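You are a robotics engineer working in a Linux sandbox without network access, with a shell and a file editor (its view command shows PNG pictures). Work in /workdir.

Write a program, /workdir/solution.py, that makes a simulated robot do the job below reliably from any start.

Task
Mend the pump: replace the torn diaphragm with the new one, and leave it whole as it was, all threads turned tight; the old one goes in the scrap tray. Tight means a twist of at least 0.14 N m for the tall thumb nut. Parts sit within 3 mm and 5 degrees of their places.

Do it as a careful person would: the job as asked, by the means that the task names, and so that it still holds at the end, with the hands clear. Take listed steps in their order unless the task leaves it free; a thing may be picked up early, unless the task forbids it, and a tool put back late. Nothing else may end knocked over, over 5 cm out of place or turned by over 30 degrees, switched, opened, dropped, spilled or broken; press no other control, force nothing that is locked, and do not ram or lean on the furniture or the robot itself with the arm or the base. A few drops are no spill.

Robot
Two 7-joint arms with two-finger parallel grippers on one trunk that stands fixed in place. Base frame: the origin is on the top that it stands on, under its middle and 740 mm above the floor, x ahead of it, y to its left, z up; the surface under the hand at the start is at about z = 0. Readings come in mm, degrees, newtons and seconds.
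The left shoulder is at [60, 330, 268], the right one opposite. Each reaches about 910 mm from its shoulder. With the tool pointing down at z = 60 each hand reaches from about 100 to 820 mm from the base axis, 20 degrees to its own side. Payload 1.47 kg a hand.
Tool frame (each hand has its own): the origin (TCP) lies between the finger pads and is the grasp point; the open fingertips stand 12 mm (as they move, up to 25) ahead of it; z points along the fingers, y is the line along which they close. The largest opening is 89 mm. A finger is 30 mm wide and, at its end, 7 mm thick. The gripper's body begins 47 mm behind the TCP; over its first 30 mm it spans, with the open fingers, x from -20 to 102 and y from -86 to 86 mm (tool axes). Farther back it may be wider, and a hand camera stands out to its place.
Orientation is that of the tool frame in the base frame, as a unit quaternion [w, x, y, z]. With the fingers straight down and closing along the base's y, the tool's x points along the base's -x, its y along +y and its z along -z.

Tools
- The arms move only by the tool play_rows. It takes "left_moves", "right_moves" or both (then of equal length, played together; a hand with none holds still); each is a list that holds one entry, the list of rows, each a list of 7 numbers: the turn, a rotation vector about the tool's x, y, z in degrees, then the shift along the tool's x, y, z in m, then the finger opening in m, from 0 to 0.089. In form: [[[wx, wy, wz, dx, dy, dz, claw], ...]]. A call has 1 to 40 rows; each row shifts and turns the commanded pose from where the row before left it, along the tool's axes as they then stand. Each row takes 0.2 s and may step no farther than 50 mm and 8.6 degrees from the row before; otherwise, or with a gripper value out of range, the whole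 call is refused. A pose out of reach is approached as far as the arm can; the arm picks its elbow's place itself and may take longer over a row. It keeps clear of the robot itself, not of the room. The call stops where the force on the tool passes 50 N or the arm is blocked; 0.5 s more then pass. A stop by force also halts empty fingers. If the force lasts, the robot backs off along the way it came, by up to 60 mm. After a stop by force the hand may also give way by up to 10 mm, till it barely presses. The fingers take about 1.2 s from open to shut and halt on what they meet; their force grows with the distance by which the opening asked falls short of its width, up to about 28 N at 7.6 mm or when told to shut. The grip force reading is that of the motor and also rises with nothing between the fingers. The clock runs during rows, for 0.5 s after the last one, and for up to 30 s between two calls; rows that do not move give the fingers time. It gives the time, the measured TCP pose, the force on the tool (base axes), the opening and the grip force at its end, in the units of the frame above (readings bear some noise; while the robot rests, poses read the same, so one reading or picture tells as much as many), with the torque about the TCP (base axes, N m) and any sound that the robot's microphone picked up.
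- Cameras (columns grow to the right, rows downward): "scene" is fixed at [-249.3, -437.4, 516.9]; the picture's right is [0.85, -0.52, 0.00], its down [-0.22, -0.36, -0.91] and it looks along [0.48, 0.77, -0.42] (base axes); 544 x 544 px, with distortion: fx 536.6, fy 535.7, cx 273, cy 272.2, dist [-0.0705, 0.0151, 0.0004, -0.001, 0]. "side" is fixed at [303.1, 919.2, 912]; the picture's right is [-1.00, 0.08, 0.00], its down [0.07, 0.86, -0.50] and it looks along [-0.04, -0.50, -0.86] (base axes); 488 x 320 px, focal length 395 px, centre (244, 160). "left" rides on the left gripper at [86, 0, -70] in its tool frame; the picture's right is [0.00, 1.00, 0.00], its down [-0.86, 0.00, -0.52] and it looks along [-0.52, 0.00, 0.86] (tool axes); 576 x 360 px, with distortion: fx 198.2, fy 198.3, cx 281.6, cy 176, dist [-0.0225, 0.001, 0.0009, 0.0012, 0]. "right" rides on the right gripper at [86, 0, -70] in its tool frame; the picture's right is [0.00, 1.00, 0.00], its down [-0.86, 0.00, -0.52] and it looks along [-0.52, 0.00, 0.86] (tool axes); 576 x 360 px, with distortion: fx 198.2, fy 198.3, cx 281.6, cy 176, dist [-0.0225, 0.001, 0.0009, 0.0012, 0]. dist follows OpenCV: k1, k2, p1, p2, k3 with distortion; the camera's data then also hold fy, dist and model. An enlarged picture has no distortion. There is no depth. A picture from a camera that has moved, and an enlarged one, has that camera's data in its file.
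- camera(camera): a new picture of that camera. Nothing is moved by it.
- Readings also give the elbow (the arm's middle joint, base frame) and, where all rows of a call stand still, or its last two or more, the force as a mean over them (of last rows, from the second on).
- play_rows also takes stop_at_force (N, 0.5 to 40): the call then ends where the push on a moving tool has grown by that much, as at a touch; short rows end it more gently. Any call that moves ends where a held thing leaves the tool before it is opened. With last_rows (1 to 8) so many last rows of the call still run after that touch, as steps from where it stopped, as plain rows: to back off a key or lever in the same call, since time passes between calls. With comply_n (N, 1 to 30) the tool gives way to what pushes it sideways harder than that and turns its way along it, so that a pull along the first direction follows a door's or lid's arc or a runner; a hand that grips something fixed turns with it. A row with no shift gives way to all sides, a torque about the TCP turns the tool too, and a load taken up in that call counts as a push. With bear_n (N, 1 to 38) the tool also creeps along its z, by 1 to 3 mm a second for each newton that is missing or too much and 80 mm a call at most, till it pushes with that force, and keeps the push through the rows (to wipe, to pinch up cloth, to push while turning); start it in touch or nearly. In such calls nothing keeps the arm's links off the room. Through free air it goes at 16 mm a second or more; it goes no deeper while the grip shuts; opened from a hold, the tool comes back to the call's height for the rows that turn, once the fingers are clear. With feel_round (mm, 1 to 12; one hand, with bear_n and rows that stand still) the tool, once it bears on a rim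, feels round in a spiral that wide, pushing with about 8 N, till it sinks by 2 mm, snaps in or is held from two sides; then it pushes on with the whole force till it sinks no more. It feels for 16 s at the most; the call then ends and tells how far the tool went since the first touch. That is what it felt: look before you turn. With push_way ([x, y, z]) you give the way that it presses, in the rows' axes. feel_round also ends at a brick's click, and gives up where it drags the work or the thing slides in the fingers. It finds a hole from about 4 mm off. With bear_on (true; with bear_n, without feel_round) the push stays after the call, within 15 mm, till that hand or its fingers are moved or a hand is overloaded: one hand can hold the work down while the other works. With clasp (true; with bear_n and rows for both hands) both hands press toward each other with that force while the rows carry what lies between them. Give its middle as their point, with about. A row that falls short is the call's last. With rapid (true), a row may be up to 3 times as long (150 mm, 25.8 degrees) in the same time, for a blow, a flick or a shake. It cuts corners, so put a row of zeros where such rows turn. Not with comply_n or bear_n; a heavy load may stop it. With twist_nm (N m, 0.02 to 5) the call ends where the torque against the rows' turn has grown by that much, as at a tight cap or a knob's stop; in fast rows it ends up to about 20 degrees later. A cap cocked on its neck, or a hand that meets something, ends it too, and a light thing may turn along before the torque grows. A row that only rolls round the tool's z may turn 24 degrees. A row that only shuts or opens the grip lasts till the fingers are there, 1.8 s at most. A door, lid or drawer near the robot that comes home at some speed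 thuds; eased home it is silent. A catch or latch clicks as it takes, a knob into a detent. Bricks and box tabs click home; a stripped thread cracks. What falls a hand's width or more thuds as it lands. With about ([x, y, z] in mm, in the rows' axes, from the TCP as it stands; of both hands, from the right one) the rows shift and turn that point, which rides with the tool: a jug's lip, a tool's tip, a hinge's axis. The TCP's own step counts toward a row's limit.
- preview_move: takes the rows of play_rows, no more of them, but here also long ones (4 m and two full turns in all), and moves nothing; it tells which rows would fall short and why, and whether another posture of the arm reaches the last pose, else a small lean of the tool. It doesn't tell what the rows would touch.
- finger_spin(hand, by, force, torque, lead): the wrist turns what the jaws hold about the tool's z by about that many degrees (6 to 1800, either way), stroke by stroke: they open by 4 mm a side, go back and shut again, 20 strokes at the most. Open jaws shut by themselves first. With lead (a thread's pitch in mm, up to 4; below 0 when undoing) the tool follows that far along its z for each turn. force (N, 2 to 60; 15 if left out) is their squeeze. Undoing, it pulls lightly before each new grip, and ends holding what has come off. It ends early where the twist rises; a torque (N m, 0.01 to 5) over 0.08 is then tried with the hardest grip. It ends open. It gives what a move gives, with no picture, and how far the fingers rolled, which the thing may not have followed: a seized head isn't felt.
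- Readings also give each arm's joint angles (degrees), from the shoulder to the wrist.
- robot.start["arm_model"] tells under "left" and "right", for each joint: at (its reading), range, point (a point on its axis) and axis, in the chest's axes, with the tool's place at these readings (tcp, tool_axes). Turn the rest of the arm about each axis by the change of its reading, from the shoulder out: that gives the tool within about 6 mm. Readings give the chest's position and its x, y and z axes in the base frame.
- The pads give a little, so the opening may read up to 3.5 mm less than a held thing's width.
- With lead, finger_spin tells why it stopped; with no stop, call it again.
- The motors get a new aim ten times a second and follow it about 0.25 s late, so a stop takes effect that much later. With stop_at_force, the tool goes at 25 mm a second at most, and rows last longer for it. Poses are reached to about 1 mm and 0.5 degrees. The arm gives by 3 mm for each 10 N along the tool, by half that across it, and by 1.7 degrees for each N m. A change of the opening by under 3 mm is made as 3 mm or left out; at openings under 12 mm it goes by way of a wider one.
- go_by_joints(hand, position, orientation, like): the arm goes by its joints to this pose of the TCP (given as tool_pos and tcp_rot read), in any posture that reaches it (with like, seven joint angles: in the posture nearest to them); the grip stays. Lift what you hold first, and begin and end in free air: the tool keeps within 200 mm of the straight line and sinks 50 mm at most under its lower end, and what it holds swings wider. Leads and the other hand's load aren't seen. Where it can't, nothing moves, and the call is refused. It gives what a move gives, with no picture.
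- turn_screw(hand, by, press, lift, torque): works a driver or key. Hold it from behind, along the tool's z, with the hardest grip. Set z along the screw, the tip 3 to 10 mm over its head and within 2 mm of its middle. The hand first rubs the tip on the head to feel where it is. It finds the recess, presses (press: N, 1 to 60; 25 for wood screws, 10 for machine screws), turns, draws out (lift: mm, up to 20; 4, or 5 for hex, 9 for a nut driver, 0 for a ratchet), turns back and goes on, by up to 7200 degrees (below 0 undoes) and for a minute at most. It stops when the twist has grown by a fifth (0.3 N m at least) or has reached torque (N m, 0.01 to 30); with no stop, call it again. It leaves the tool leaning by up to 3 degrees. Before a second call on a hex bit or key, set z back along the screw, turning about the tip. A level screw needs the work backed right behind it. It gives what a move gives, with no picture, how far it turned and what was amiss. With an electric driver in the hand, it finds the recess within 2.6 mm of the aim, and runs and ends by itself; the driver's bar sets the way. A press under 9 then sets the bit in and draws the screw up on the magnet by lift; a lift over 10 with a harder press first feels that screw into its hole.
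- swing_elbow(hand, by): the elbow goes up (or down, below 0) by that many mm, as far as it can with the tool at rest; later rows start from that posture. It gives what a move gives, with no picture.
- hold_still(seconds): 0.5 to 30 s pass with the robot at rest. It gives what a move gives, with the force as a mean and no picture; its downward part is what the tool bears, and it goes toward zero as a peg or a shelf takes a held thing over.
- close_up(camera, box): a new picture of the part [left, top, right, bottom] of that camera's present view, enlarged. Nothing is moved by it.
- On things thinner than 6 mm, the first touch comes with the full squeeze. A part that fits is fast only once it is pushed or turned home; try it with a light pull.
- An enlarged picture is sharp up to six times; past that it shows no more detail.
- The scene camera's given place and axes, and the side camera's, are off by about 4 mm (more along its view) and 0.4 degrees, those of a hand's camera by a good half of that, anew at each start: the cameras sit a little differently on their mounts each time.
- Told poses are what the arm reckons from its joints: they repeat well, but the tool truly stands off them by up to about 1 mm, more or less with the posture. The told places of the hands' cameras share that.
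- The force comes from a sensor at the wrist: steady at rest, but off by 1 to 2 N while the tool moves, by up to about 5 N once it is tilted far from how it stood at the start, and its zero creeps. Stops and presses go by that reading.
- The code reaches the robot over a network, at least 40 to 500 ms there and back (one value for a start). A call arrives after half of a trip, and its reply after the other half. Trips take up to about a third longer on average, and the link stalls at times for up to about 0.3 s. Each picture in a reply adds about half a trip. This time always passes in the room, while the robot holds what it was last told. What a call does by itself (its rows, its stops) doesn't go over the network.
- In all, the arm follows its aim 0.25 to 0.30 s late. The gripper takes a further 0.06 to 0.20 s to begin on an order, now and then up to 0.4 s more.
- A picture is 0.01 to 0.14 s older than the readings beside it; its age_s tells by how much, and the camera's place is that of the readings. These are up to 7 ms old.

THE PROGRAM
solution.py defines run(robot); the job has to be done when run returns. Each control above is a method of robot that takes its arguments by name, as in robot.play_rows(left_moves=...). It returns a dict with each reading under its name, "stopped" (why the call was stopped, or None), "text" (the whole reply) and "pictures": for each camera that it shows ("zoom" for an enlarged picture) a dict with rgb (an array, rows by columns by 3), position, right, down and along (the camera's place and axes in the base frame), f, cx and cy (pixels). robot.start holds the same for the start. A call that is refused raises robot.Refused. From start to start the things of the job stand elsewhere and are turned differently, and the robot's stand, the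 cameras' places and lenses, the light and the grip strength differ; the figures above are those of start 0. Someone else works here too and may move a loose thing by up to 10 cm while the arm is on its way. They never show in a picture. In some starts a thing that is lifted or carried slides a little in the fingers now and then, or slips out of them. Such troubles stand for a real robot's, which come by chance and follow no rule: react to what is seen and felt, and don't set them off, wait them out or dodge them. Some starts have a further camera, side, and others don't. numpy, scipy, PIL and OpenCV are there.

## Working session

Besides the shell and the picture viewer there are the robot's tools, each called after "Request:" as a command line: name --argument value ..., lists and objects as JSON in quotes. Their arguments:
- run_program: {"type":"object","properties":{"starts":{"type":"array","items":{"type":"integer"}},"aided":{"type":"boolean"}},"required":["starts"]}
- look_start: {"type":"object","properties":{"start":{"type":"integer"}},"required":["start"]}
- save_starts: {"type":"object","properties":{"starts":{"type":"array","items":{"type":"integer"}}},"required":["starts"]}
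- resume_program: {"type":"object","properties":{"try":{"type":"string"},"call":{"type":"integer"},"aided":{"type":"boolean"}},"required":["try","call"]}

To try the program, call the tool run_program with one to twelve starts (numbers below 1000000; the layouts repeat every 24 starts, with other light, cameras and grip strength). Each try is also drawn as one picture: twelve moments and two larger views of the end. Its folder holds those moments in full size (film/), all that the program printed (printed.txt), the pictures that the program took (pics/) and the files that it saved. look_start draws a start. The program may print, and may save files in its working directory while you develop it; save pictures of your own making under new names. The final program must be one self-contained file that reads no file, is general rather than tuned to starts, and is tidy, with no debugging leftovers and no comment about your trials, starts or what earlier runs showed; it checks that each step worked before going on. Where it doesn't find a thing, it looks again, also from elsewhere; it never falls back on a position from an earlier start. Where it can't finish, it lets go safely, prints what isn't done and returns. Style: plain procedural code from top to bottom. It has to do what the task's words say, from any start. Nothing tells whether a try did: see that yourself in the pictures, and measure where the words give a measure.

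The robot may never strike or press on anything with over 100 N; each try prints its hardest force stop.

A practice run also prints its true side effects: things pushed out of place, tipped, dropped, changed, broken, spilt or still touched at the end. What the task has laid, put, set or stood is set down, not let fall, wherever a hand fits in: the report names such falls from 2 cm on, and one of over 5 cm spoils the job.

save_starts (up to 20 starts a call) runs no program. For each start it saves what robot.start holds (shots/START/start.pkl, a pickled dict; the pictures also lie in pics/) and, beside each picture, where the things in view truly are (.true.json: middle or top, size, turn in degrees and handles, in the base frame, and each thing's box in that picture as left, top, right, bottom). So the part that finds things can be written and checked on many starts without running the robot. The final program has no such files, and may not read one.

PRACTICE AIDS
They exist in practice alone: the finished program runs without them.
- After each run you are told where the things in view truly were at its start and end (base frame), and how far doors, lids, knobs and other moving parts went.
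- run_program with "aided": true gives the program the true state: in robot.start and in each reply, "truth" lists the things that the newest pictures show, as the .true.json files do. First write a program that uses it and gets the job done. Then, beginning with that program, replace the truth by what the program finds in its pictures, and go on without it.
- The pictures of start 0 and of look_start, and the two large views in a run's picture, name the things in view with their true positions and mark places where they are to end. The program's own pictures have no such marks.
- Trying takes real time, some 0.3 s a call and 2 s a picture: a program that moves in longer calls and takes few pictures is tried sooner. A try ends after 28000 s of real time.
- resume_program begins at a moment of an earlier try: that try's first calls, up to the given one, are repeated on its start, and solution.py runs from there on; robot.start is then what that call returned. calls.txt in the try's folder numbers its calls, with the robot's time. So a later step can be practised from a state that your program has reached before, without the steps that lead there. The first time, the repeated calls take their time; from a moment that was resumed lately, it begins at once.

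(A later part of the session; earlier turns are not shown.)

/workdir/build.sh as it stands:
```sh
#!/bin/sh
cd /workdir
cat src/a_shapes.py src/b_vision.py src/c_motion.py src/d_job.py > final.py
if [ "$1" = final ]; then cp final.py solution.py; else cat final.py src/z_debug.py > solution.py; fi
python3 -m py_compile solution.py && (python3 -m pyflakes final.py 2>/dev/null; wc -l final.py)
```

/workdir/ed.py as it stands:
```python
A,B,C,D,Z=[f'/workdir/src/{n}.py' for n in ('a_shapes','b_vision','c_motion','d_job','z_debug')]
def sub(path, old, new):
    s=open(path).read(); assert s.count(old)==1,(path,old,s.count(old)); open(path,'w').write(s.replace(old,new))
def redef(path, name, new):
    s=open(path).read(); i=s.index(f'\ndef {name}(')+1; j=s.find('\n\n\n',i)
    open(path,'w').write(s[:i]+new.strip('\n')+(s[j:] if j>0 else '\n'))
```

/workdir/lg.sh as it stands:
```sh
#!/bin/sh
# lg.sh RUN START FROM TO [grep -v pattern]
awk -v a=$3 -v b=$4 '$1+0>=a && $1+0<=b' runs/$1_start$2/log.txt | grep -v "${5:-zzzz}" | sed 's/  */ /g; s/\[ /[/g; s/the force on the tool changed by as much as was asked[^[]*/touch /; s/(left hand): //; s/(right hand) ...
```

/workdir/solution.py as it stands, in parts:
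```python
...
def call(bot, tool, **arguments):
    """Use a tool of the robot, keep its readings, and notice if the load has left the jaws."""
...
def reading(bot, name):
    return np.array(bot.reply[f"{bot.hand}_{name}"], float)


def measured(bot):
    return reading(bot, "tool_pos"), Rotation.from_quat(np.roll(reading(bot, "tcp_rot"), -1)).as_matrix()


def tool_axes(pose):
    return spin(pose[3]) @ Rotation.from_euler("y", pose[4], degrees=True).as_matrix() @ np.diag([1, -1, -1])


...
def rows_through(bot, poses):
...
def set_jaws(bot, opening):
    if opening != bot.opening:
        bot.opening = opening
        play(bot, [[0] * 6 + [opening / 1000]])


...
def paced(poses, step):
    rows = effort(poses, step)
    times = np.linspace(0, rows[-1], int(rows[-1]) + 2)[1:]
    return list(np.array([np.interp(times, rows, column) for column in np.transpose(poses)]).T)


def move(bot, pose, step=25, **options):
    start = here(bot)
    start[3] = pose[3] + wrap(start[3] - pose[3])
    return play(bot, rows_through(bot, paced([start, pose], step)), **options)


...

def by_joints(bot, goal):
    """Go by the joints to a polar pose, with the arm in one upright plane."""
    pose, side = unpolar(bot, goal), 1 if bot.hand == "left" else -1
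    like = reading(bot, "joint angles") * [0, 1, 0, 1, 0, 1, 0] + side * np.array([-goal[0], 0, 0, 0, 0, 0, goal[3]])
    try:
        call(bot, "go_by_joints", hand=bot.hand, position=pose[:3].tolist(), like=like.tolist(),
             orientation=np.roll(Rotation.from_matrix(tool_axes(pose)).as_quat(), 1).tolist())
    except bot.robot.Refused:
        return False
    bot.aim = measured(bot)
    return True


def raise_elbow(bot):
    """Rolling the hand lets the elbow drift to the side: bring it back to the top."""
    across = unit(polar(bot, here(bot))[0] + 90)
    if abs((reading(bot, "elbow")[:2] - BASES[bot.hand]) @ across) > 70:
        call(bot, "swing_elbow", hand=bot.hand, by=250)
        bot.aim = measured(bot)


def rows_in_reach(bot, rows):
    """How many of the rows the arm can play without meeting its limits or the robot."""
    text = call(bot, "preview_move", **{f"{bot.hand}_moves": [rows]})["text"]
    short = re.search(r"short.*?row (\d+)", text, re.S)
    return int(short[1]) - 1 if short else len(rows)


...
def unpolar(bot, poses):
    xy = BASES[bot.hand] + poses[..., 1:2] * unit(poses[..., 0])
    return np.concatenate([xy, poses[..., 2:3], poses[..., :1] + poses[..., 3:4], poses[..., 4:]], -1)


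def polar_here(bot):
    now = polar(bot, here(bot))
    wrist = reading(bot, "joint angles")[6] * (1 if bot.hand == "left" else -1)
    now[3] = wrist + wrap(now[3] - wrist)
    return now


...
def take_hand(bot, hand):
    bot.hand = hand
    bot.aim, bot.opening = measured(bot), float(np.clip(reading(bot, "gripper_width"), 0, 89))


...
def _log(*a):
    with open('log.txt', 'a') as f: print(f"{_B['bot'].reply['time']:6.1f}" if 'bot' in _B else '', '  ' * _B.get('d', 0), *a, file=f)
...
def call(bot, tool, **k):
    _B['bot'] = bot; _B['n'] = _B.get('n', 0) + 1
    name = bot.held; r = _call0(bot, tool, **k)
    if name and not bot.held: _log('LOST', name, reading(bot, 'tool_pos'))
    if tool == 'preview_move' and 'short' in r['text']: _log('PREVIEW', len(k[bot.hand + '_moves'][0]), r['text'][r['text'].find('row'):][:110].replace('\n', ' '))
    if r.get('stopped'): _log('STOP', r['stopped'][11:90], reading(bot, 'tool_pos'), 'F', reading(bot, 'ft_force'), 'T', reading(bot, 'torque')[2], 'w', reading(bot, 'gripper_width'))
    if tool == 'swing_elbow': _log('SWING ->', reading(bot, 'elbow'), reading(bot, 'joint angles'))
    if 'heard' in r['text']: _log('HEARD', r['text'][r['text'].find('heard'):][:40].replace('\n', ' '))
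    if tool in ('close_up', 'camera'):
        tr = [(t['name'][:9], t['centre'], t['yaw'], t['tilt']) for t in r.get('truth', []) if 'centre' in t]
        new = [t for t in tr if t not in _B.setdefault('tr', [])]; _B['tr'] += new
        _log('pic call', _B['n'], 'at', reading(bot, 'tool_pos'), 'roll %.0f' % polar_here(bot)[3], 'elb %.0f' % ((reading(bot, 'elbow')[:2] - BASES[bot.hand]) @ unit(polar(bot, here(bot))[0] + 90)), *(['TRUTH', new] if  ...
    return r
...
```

```bash
cd /workdir && W=190 ./lg.sh 020 1 535 600 | head -40; echo ------; W=190 ./lg.sh 020 5 462 500 | head -30
```

```text
 535.8 lower [196.97 -39.6 28.92 210. 14. ] 5 -> 29.20 
 538.5 pick_up -> True 
 538.5 > park
 541.6 approach 30 -> [196.44 -93.11 28.92 -206.6 14. ] 
 544.9 STOP row 7 touch [195.4 -93.6 29.4] F [0.1 -0.1 0.1] T 0.0 w 22.1
 544.9 lower [196.44 -93.11 24.92 -206.6 14. ] -> 29.40 
 547.7 pic call 266 at [194.6 -93. 84.9] roll -134 elb -1 TRUTH [('tall thum', [190.0, -97.0, 10.0], 62.0, 76)]
 547.7 locate_nut [201.63 -95.71 0. -386.6 ] 12 -> ([196.63 -101.71 0. 320. ], 0.85, 76) 
 547.7 locate_nut [201.63 -95.71 18. -386.6 ] 12 -> ([189.63 -86.71 18. 350. ], 0.36, 76) 
 547.7 park -> None 
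 547.7 > pick_up first nut
 554.3 approach <(4, 5)> 55 [0. -300. 0. 1400.] -> [201.07 -105.44 28.92 320. 14. ] 
 554.3 pic call 269 at [200.2 -105.2 83.6] roll 32 elb -2
 554.3 locate_nut [196.63 -101.71 0. 320. ] 12 -> ([194.63 -99.71 0. 320. ], 0.87, 76) 
 554.3 locate_nut [196.63 -101.71 18. 320. ] 12 -> ([207.63 -108.71 18. 300. ], 0.56, 76) 
 558.3 lower [199.07 -103.44 28.92 320. 14. ] 5 -> 28.50 
 561.7 pick_up -> True 
 561.7 > park
 565.9 STOP row 13 the arm was blocked; the commanded pose is now the measured [228.4 -158.3 62.3] F [-0.3 -0.3 -0.2] T 0.06 w 21.6
 565.9 approach 30 -> None 
 565.9 > park
 566.9 STOP ft hand): the arm was blocked; the commanded pose is now the measured one [230. -160.4 65.1] F [-0.2 -0.5 -0.1] T 0.06 w 21.6
 566.9 SWING -> [-12.1 133. 479.2] [119. 36.4 -37.9 147.7 15.8 -40.8 26. ]
 568.3 STOP row 2 the arm was blocked; the commanded pose is now the measured [229.7 -161.8 64.7] F [-0.2 -0.5 -0.1] T 0.06 w 21.6
 568.3 approach 30 -> None 
 569.5 STOP row 3 the arm was blocked (forearm on something outside); the comm [230.7 -164.5 65.6] F [-0.2 -0.4 -0.2] T 0.05 w 21.6
 569.5 lower [229.7 -161.8 0. -53.47 -52.1 ] -> 65.60 
 573.4 SWING -> [12. 178.9 520.2] [118.5 23.3 -34.7 148.2 28.9 -35.5 7.3]
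 578.3 approach -> [182.99 98. 330.42 320. 0. ] 
 578.3 END cpu 27
------
 464.6 SWING -> [-70.1 -320.1 535.8] [18.8 -21.7 103.5 133.4 30.3 45.7 -37.4]
 464.6 PREVIEW 26 row 6 (row 6: the arm would meet the robot's body; short by 12.0 mm and 0.0 degrees; another posture of the ar
 464.6 PREVIEW 28 row 6 (row 6: the arm would meet the robot's body; short by 17.0 mm and 0.0 degrees; another posture of the ar
 464.6 PREVIEW 28 row 6 (row 6: the arm would meet the robot's body; short by 22.0 mm and 2.0 degrees; another posture of the ar
 464.6 PREVIEW 30 row 6 (row 6: the arm would meet the robot's body; short by 11.0 mm and 0.0 degrees; another posture of the ar
 464.6 PREVIEW 28 row 6 (row 6: the arm would meet the robot's body; short by 12.0 mm and 0.0 degrees; another posture of the ar
 464.6 PREVIEW 30 row 6 (row 6: the arm would meet the robot's body; short by 17.0 mm and 0.0 degrees; another posture of the ar
 464.6 PREVIEW 30 row 6 (row 6: the arm would meet the robot's body; short by 22.0 mm and 2.0 degrees; another posture of the ar
 464.6 PREVIEW 32 row 6 (row 6: the arm would meet the robot's body; short by 11.0 mm and 0.0 degrees; another posture of the ar
 464.6 PREVIEW 24 row 6 (row 6: the arm would meet the robot's body; short by 12.0 mm and 0.0 degrees; another posture of the ar
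 464.6 PREVIEW 25 row 6 (row 6: the arm would meet the robot's body; short by 30.0 mm and 0.0 degrees; another posture of the ar
 464.6 PREVIEW 26 row 6 (row 6: the arm would meet the robot's body; short by 23.0 mm and 2.0 degrees; another posture of the ar
 464.6 PREVIEW 28 row 6 (row 6: the arm would meet the robot's body; short by 12.0 mm and 0.0 degrees; another posture of the ar
 464.6 PREVIEW 37 row 6 (row 6: the arm would meet the robot's body; short by 12.0 mm and 0.0 degrees; another posture of the ar
 464.6 PREVIEW 38 row 6 (row 6: the arm would meet the robot's body; short by 12.0 mm and 0.0 degrees; another posture of the ar
 464.6 PREVIEW 38 row 8, 16, 17, 18, 20, 21, 22, 23, 24, 25, 26, 27, 28, 29, 30, 31, 32 (row 8: the arm would meet the robot's b
 464.6 PREVIEW 21 row 4 (row 4: the arm would meet the robot's body; short by 12.0 mm and 0.0 degrees; another posture of the ar
 464.6 PREVIEW 25 row 6 (row 6: the arm would meet the robot's body; short by 21.0 mm and 2.0 degrees; another posture of the ar
 464.6 PREVIEW 28 row 6 (row 6: the arm would meet the robot's body; short by 12.0 mm and 0.0 degrees; another posture of the ar
 464.6 PREVIEW 27 row 6 (row 6: the arm would meet the robot's body; short by 32.0 mm and 5.0 degrees; another posture of the ar
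 464.6 PREVIEW 30 row 6 (row 6: the arm would meet the robot's body; short by 11.0 mm and 0.0 degrees; another posture of the ar
 464.6 PREVIEW 24 row 6 (row 6: the arm would meet the robot's body; short by 18.0 mm and 1.0 degrees; another posture of the ar
 464.6 PREVIEW 25 row 6 (row 6: the arm would meet the robot's body; short by 17.0 mm and 0.0 degrees; another posture of the ar
 464.6 PREVIEW 26 row 6 (row 6: the arm would meet the robot's body; short by 22.0 mm and 6.0 degrees; another posture of the ar
 464.6 PREVIEW 29 row 6 (row 6: the arm would meet the robot's body; short by 17.0 mm and 0.0 degrees; another posture of the ar
 464.6 PREVIEW 31 row 6 (row 6: the arm would meet the robot's body; short by 12.0 mm and 0.0 degrees; another posture of the ar
 464.6 PREVIEW 28 row 6 (row 6: the arm would meet the robot's body; short by 19.0 mm and 3.0 degrees; another posture of the ar
 464.6 PREVIEW 30 row 6 (row 6: the arm would meet the robot's body; short by 33.0 mm and 3.0 degrees; another posture of the ar
 464.6 PREVIEW 33 row 6 (row 6: the arm would meet the robot's body; short by 11.0 mm and 0.0 degrees; another posture of the ar
 464.6 PREVIEW 36 row 6 (row 6: the arm would meet the robot's body; short by 13.0 mm and 0.0 degrees; another posture of the ar
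```

```bash
cd /workdir && W=190 ./lg.sh 020 3 285 310 | head -20; echo ------; W=190 ./lg.sh 020 20 240 310 | head -30; echo -----; grep -n "LOST\|HEARD" runs/020_*/log.txt | cut -c1-150
```

```text
 296.4 approach <(21, 5)> 24 0 -> [99.01 214.52 181.32 -26.33 0. ] cpu2.6
 296.4 pic call 173 at [99.3 214.6 204.2] roll 45 elb -287
 296.4 refine [135.24 199.55 0.82 182.54] -> ([135.27 200.41 0.13 182.93], 0.87) 
 299.5 lower [98.94 215.14 180.63 -26.27 0. ] 5 -> 182.50 
 299.5 PREVIEW 23 row 1, 2, 3, 4, 5, 6, 7, 8, 9, 10, 11, 12, 13, 14, 15, 16, 17, 18, 19, 20, 21, 22, 23 (row 1: the arm would me
 299.5 PREVIEW 12 row 1, 2, 3, 4, 5, 6, 7, 8, 9, 10, 11, 12 (row 1: the arm would meet the robot's body; short by 0.0 mm and 8.0
 300.9 SWING -> [-210.9 257. 170.1] [170.6 118. -147.5 168. 37.3 127.6 -27.5]
 303.4 approach -> [97.68 214.09 330.13 340. 0. ] 
 303.4 END cpu 17
------
 241.5 unscrew -> None 
 241.5 > pick_up second nut
 243.9 approach <(6, 5)> 30 0 -> [243.2 284.36 173.47 59.32 0. ] 
 243.9 pic call 109 at [243.4 284.2 204. ] roll 73 elb 63 TRUTH [('tall thum', [243.0, 284.0, 160.0], 32.0, 0)]
 243.9 refine [210.83 262.26 0.47 189.32] -> ([211.11 261.69 0.34 189.21], 0.76) 
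 247.3 lower [243.52 283.73 173.34 59.21 0. ] 5 -> 173.60 
 250.0 lower [243.52 283.73 182.34 59.21 0. ] 5 -> 182.30 
 251.0 pick_up -> True 
 251.0 > park
 255.4 approach 30 -> [187.11 69.69 26. 11.03 0. ] 
 258.4 STOP row 7 touch [187.3 69.3 26. ] F [-0.1 0.2 0.5] T 0.0 w 21.8
 258.4 lower [187.11 69.69 22. 11.03 0. ] -> 26.00 
 261.1 pic call 121 at [187. 69.8 80.9] roll 75 elb -10 TRUTH [('tall thum', [188.0, 69.0, 13.0], -15.0, 0)]
 261.1 refine [188.11 69.69 0. 0. ] -> ([187.82 69.31 0. 0. ], 0.94) 
 261.1 locate_nut [187.11 69.69 0. 141.03] 12 -> ([187.82 69.31 0. 0. ], 0.91, 0) 
 261.1 park -> None 
 261.1 take_off -> None cpu1.3
 261.1 > take_off third nut
 261.1 > unscrew third nut
 266.7 approach <(21, 5)> 24 0 -> [173.38 272.35 180.84 48.05 0. ] 
 266.7 pic call 125 at [173.6 271.6 204.7] roll 75 elb -114
 266.7 refine [211.11 261.69 0.34 189.21] -> ([211.35 262.49 0.21 189.5 ], 0.78) 
 269.6 lower [173.57 272.96 180.71 48.33 0. ] 5 -> 180.50 
 269.6 PREVIEW 27 row 24 (row 24: the arm would meet the robot's body; short by 0.0 mm and 8.0 degrees; another posture of the a
 269.6 PREVIEW 9 row 8, 9 (row 8: the arm would meet the robot's body; short by 0.0 mm and 4.0 degrees; no clear posture reache
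 272.3 straddle third nut 1 -> (224, -176.00) 
 288.3 unscrew -> None 
 288.3 > pick_up third nut
 290.1 SWING -> [-227.1 357.1 344. ] [7.5 -85.1 12. 170. 12.1 95.2 118.5]
 290.1 PREVIEW 20 row 1 (row 1: the arm would meet the robot's body; short by 32.0 mm and 0.0 degrees; another posture of the ar
-----
runs/020_start1/log.txt:64: 164.9        LOST first nut [281.  -31.7 195.6]
runs/020_start1/log.txt:66: 164.9        HEARD heard: thud stopped in row 5 (left hand)
runs/020_start12/log.txt:158: 453.2      LOST torn diaphragm [425.8 408.6 118.2]
runs/020_start12/log.txt:160: 453.2      HEARD heard: thud stopped in row 10 (left hand
runs/020_start8/log.txt:158: 534.2      LOST pump head [ 94.9  74.4 216.4]
runs/020_start9/log.txt:114: 343.2        LOST third nut [267.4 192.4 194.8]
runs/020_start9/log.txt:194: 408.5      HEARD heard: thud
```

```bash
cd /workdir && W=170 ./lg.sh 020 9 338 420 'PREVIEW\|refine' | head -60; grep -c PREVIEW runs/020_start9/log.txt; tail -4 runs/020_start9/log.txt | cut -c1-200
```

```text
 340.3 lower [166.19 169.97 182.32 393.93 0. ] 5 -> 182.20 
 341.3 pick_up -> True 
 341.3 > park
 343.2 LOST third nut [267.4 192.4 194.8]
 343.2 STOP row 4 the held thing left the tool; the commanded pose is now the [267.4 192.4 194.8] F [0. 0.6 -0.2] T 0.01 w 0.0
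 343.2 approach 30 -> None 
 343.2 park -> None 
 343.2 > look_for third nut
 345.4 approach -> [167.33 162.38 230.32 20. 0. ] 
 345.4 pic call 158 at [166.6 163.1 230.2] roll 77 elb -35 TRUTH [('vacuum pu', [276.0, 202.0, 78.0], -137.0, 0), ('valve pla', [232.0, 161.0, 119.0], -137.0, 0), ('pump 
 345.4 locate [166.19 169.97 147.32 213.93] 4 0 -> ([159.99 163.71 147.32 213.93], -0.08) 
 345.4 see_on_pump third nut -> False 
 349.3 approach -> [197.97 215.45 230.32 280. 0. ] 
 349.3 pic call 161 at [198.1 215.8 230.6] roll -40 elb 167
 349.3 locate [166.19 169.97 147.32 213.93] 4 0 -> ([172.32 174.12 147.31 213.93], -0.14) 
 349.3 see_on_pump third nut -> False 
 350.6 SWING -> [-73.3 542. 429.1] [55.5 -67.1 -11.1 161.6 -10.1 85.2 -27.8]
 352.8 approach -> [274.35 231.79 180. 260. 0. ] 
 352.8 pic call 165 at [273.8 231.8 179.5] roll -75 elb 139
 352.8 locate_nut [267.4 192.4 0. 0. ] 110 -> ([262.4 115.4 0. 70. ], 0.36, 76) 
 355.1 SWING -> [-81.1 455. 498. ] [38.1 -49.2 -12.6 163.2 -10.5 65.6 -66.3]
 359.6 approach -> [227.4 192.4 220. 0. 0. ] 
 359.6 pic call 169 at [227.8 191.9 219. ] roll 39 elb -55
 359.6 locate_nut [267.4 192.4 0. 0. ] 180 -> ([359.4 70.4 0. 210. ], 0.39, 76) 
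 365.0 approach -> [256.98 251.49 180. 100. 0. ] 
 365.0 pic call 172 at [257. 250.9 179.7] roll 122 elb -114
 365.0 locate_nut [267.4 192.4 0. 0. ] 250 -> ([508.4 85.4 0. 150. ], 0.49, 76) 
 367.2 SWING -> [-152. 365. 473.9] [11.6 -56.1 9.6 166.4 8.5 69.5 114.3]
 369.9 approach -> [270. 75.36 220. 60. 0. ] 
 369.9 pic call 176 at [269.4 74.1 220.3] roll 110 elb -58
 369.9 locate_nut [290. 110. 0. 0.] 180 -> ([353. -23. 0. 220.], 0.57, 76) 
 373.1 approach -> [296.95 290.61 220. 100. 0. ] 
 373.1 pic call 179 at [296.9 290. 220.3] roll 109 elb -17
 373.1 locate_nut [290. 330. 0. 0.] 180 -> ([472. 185. 0. 300.], 0.46, 76) 
 377.9 approach -> [30. 110. 220. 0. 0.] 
 377.9 pic call 182 at [29.5 110.4 219.7] roll 98 elb -154
 377.9 locate_nut [70. 110. 0. 0.] 180 -> ([-63. -10. 0. 270.], 0.46, 76) 
 377.9 locate_nut [70. 110. 18. 0.] 180 -> ([-52. -2. 18. 270.], 0.45, 76) 
 381.1 SWING -> [17.1 537. 478. ] [81.5 -55.1 13.1 159. 11. 75.8 86.1]
 381.1 approach -> None 
 384.0 SWING -> [57.9 536.1 483. ] [91. -53.8 5.6 159.2 4.6 74.8 92.8]
 388.4 approach -> [470. 110. 280. 0. 0.] 
 388.4 pic call 207 at [470.1 111.1 281.2] roll 28 elb 14
 388.4 locate_nut [510. 110. 0. 0.] 180 -> ([525. 138. 0. 220.], 0.61, 76) cpu1.1
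 388.4 look_for -> None cpu10.3
 388.4 take_off -> None cpu11.3
 388.4 > take_off pump head
 388.4 > pick_up pump head
 394.4 approach <(12, 5)> 70 0 -> [204.91 176.06 167.82 333.93 0. ] 
 394.4 pic call 211 at [205. 176.1 238.1] roll 21 elb 128
 394.4 locate [204.91 176.06 0.32 213.93] 15 10 -> ([228.25 160.05 0.32 225.52], 0.16) 
 394.4 > look_for pump
 396.6 SWING -> [-43. 524. 468.] [59.8 -57.7 -9.5 157.4 -8.4 79.8 30. ]
 398.4 approach -> [167.33 189.74 310.32 340. 0. ] 
 398.4 pic call 215 at [167.5 189.9 310.9] roll 33 elb 25
 398.4 locate [204.91 176.06 0.32 213.93] 110 40 -> ([232.11 160.91 -0.34 222.84], 0.52) 
 398.4 look_for -> None 
 401.2 approach <(12, 5)> 70 0 -> [232.11 160.91 167.16 342.84 0. ] 
 401.2 pic call 218 at [231.8 161.6 236.4] roll 27 elb 43
 405.5 lower [231.96 160.9 167.41 342.5 0. ] 5 -> 167.30 
34
 468.6        PREVIEW 35 row 33 (row 33: the arm would meet the robot's body; short by 20.0 mm and 2.0 degrees; another posture of the 
 468.6      approach <(48, 5)> 55 <(48,)> -> None cpu15.1
 490.5  approach -> [188.18 162.08 330.71   0.     0.  ] 
 490.5  END cpu 47
```

```bash
cd /workdir && W=200 ./lg.sh 020 12 440 475 'PREVIEW\|refine' | head -24
```

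```text
 444.9 lower [329.75 298.61 131.61 606.92 0. ] 5 -> 132.00 
 448.6 pick_up -> True 
 449.8 SWING -> [-73.9 409.8 522.1] [25.3 -41.2 -16.7 155.3 -12.1 65.3 -95.4]
 453.2 LOST torn diaphragm [425.8 408.6 118.2]
 453.2 STOP row 10 the held thing left the tool; the commanded pose is now the [425.8 408.6 118.2] F [-0.2 -0.4 0.5] T -0.03 w 0.0
 453.2 HEARD heard: thud stopped in row 10 (left hand
 453.2 approach 55 <(756,)> -> None 
 453.2 > look_for torn diaphragm
 455.6 approach -> [418.85 447.99 180. 280. 0. ] 
 455.6 pic call 202 at [418.4 448.3 179.9] roll -98 elb 46 TRUTH [('tall thum', [422.0, 494.0, 13.0], -106.0, 180), ('torn diap', [418.0, 473.0, 23.0], -46.0, 40)]
 455.6 locate [425.8 408.6 0. 0. ] 110 0 -> ([415.79 478.62 0.01 0. ], 0.49) 
 455.6 look_for -> None 
 455.6 > pick_up torn diaphragm
 460.3 approach <(48, 5)> 55 <(48,)> -> [415.79 478.62 31. 285. 0. ] 
 460.3 pic call 206 at [415.2 478.7 86.2] roll -98 elb 7
 460.3 locate [415.79 478.62 0. 0. ] 12 0 -> ([414.18 481.04 0.2 0. ], 0.41) 
 460.3 > look_for torn diaphragm
 463.5 approach -> [395.79 513.26 180. 300. 0. ] 
 463.5 pic call 209 at [395.8 513.2 179.9] roll -89 elb 48
 463.5 locate [415.79 478.62 0. 0. ] 110 0 -> ([417.27 478.01 0.01 0. ], 0.44) 
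 468.2 approach -> [385.14 452.9 180. 40. 0. ] 
 468.2 pic call 212 at [385.4 452.3 180.1] roll 19 elb 25
 468.2 locate [415.79 478.62 0. 0. ] 180 0 -> ([416.67 469.81 -0.04 0. ], 0.36) 
 473.4 approach -> [446.43 452.9 180. 140. 0. ] 
```

```bash
cd /workdir && python3 - <<'EOF'
exec(open('/workdir/ed.py').read())
redef(C,'by_joints','''
def by_joints(bot, goal, share=1):
    """Go by the joints to a polar pose, with the arm that share of the way toward one upright plane."""
    pose, side, now = unpolar(bot, goal), 1 if bot.hand == "left" else -1, reading(bot, "joint angles")
    flat = now * [0, 1, 0, 1, 0, 1, 0] + side * np.array([-goal[0], 0, 0, 0, 0, 0, goal[3]])
    try:
        call(bot, "go_by_joints", hand=bot.hand, position=pose[:3].tolist(), like=(now + share * (flat - now)).tolist(),
             orientation=np.roll(Rotation.from_matrix(tool_axes(pose)).as_quat(), 1).tolist())
    except bot.robot.Refused:
        return False
    bot.aim = measured(bot)
    return True
''')
redef(C,'raise_elbow','''
def straighten(bot):
    """Rows let the elbow drift to the side: bring it back in small steps, with the tool in its place."""
    pose = polar_here(bot)
    for left in range(int(abs(reading(bot, "joint angles")[2]) / 20), 0, -1):
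        if not by_joints(bot, pose, 1 / left):
            return
''')
sub(C,"    raise_elbow(bot)\n","    straighten(bot)\n")
sub(Z,"    if tool == 'swing_elbow': _log('SWING ->', reading(bot, 'elbow'), reading(bot, 'joint angles'))\n","    if tool == 'go_by_joints' and 'pump' in bot.at: _log('JOINTS ->', reading(bot, 'joint angles').round())\n")
EOF
./build.sh; cat > dev/x3.py <<'EOF'

def run(robot):
    bot = SimpleNamespace(robot=robot, reply=robot.start, views=[], tint={}, at={}, tilt={}, held=None, astray=set(), fitted={})
    J = lambda: reading(bot, 'joint angles').round()
    take_hand(bot, 'left'); set_jaws(bot, 32)
    by_joints(bot, np.array([70, 300, 300, 0, 0]))
    def ranges(goal):
        out = []
        for way in (-1, 1):
            poses = goal + np.outer(way * np.arange(8, 160, 8), [0, 0, 0, 1, 0])
            out.append(way * 8 * rows_in_reach(bot, rows_through(bot, poses)))
        return out
    for lean in (14, 8, 0):
        for r in (150, 135, 121, 110, 100):
            for z in (215, 175):
                by_joints(bot, np.array([70, 200, 260, 0, lean]))
                goal = unpolar(bot, np.array([70, r, z, 0, lean])); move(bot, goal)
                _log('R', lean, r, z, 'off', round(np.linalg.norm(reading(bot, 'tool_pos') - goal[:3]), 1), ranges(goal), J())
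    by_joints(bot, np.array([70, 300, 260, 0, 0]))
    for goal in ([70, 300, 260, 140, 0], [10, 400, 330, 140, 0], [110, 430, 330, -100, 0], [100, 140, 260, 100, 0]):
        for p in paced([polar_here(bot), np.array(goal, float)], 200): move(bot, unpolar(bot, p), 40)
        t = bot.reply['time']; a = J(); p0 = reading(bot, 'tool_pos')
        n = int(abs(a[2]) / 20); pose = polar_here(bot)
        for left in range(n, 0, -1):
            ok = by_joints(bot, pose, 1 / left); _log('R  step', ok, J(), bot.reply['text'][:0])
        _log('R straighten', goal, a, '->', J(), 'dt %.1f' % (bot.reply['time'] - t), reading(bot, 'tool_pos') - p0)
EOF
cat dev/x3.py >> solution.py
```

```text
1355 final.py
```

Request:
run_program --starts '[3]' --aided true

```text
start 3: the program ran to its end; ended at 200 s after 204 calls; force stops 0; side effects: none; picture: runs/021_start3/film.png
truly, at the start (base frame, mm): vacuum pump middle [196.0, 204.0, 78.0], turned -177.0 degrees; new diaphragm middle [-137.0, 106.0, 25.0], turned -118.0 degrees; valve plate middle [136.0, 201.0, 119.0], turned -177.0 degrees; pump head middle [129.0, 201.0, 139.0], turned -177.0 degrees; tall thumb nut middle [138.0, 162.0, 154.0], turned -177.0 degrees; tall thumb nut middle [171.0, 219.0, 154.0], turned -177.0 degrees; tall thumb nut middle [100.0, 216.0, 154.0], turned -177.0 degrees; scrap top [429.0, 645.0, 4.0], turned -122.0 degrees; pump leaflet middle [428.0, 41.0, 133.0], turned -139.0 degrees
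truly, at the end (base frame, mm): vacuum pump middle [196.0, 204.0, 78.0], turned -177.0 degrees; new diaphragm middle [-137.0, 106.0, 25.0], turned -118.0 degrees; valve plate middle [136.0, 201.0, 119.0], turned -177.0 degrees; pump head middle [129.0, 201.0, 139.0], turned -177.0 degrees; tall thumb nut middle [138.0, 162.0, 154.0], turned -177.0 degrees; tall thumb nut middle [171.0, 219.0, 154.0], turned -177.0 degrees; tall thumb nut middle [100.0, 216.0, 154.0], turned -177.0 degrees; scrap top [429.0, 645.0, 4.0], turned -122.0 degrees; pump leaflet middle [428.0, 41.0, 133.0], turned -139.0 degrees
```

```bash
cd /workdir && grep " R \|STOP" runs/021_start3/log.txt | sed 's/  */ /g' | cut -c1-200
```

```text
 7.9 R 14 150 215 off 0.5 [-144, 144] [-68. -56. -2. 159. -1. 91. 2.]
 11.0 R 14 150 175 off 0.8 [-152, 144] [-68. -56. -2. 166. -2. 84. 2.]
 14.4 R 14 135 215 off 0.9 [-88, 96] [-68. -61. -2. 161. -1. 94. 2.]
 17.9 R 14 135 175 off 0.9 [-120, 120] [-57. -62. -11. 167. -8. 88. 10.]
 21.2 R 14 121 215 off 0.3 [-72, 72] [-68. -65. -2. 162. -1. 97. 2.]
 24.7 R 14 121 175 off 0.8 [-88, 72] [-58. -67. -11. 169. -8. 91. 10.]
 28.3 R 14 110 215 off 1.0 [-64, 56] [-68. -68. -1. 163. -1. 99. 1.]
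 31.8 R 14 110 175 off 0.8 [-64, 56] [-58. -70. -10. 170. -7. 94. 10.]
 35.4 R 14 100 215 off 1.2 [-40, 48] [-51. -74. -12. 164. -8. 102. 16.]
 39.5 R 14 100 175 off 11.0 [-16, 0] [-89. -72. 15. 169. 11. 96. -16.]
 42.9 R 8 150 215 off 1.4 [-144, 144] [-56. -65. -10. 162. -8. 90. 11.]
 46.2 R 8 150 175 off 0.5 [-144, 144] [-63. -65. -6. 169. -5. 84. 6.]
 49.4 R 8 135 215 off 1.4 [-88, 96] [-68. -69. -1. 164. -1. 93. 2.]
 52.8 R 8 135 175 off 0.5 [-136, 136] [-58. -71. -11. 170. -9. 88. 10.]
 56.2 R 8 121 215 off 0.1 [-64, 64] [-68. -73. -1. 165. -1. 96. 2.]
 59.7 R 8 121 175 off 1.6 [-64, 64] [-58. -76. -10. 172. -8. 92. 11.]
 63.2 R 8 110 215 off 1.2 [-48, 48] [-52. -78. -11. 166. -9. 100. 16.]
 66.8 R 8 110 175 off 13.5 [-16, 0] [-52. -76. -13. 170. -11. 94. 15.]
 71.0 R 8 100 215 off 1.1 [-16, 32] [-80. -80. 6. 166. 5. 102. -9.]
 74.9 R 8 100 175 off 24.3 [0, 0] [-53. -77. -13. 169. -11. 95. 15.]
 77.9 R 0 150 215 off 1.7 [-152, 152] [-56. -77. -10. 167. -10. 90. 12.]
 81.1 R 0 150 175 off 0.3 [-144, 144] [-57. -79. -11. 174. -11. 85. 12.]
 84.3 R 0 135 215 off 1.0 [-64, 64] [-55. -82. -9. 168. -9. 94. 13.]
 87.8 R 0 135 175 off 0.6 [-136, 136] [-55. -85. -12. 175. -12. 90. 14.]
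 92.3 R 0 121 215 off 0.8 [0, 0] [ 16. -112. -28. 162. -33. 127. 76.]
 96.2 R 0 121 175 off 18.8 [0, 0] [-35. -90. -23. 171. -24. 98. 32.]
 99.8 R 0 110 215 off 12.6 [0, 0] [-48. -86. -12. 167. -12. 99. 20.]
 103.2 R 0 110 175 off 28.7 [0, 0] [-52. -86. -12. 171. -12. 94. 16.]
 106.7 R 0 100 215 off 19.7 [0, 0] [-51. -86. -9. 167. -10. 99. 17.]
 110.2 R 0 100 175 off 39.1 [0, 0] [-52. -85. -12. 170. -12. 94. 17.]
 131.1 R straighten [70, 300, 260, 140, 0] [-68. -35. -1. 143. -1. 72. 141.] -> [-68. -35. -1. 143. -1. 72. 141.] dt 0.0 [0. 0. 0.]
 136.9 R step True [-11. -15. 1. 116. 0. 79. 140.] 
 136.9 R straighten [10, 400, 330, 140, 0] [-41. -17. 26. 116. 8. 80. 133.] -> [-11. -15. 1. 116. 0. 79. 140.] dt 2.3 [-0.8 -1.7 1.1]
 169.3 R step True [-41. -21. -58. 110. -18. 82. -84.] 
 171.0 R step True [-72. -12. -34. 110. -7. 80. -94.] 
 172.8 R step True [-105. -10. -4. 111. -1. 79. -99.] 
 172.8 R straighten [110, 430, 330, -100, 0] [-24. -36. -65. 109. -32. 89. -73.] -> [-105. -10. -4. 111. -1. 79. -99.] dt 4.8 [-0.1 0.2 0.1]
 199.7 R step True [-105. -73. 2. 158. 2. 95. 92.] 
 199.7 R straighten [100, 140, 260, 100, 0] [-142. -80. 20. 157. 20. 102. 62.] -> [-105. -73. 2. 158. 2. 95. 92.] dt 2.0 [1.1 0.4 0.5]
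```

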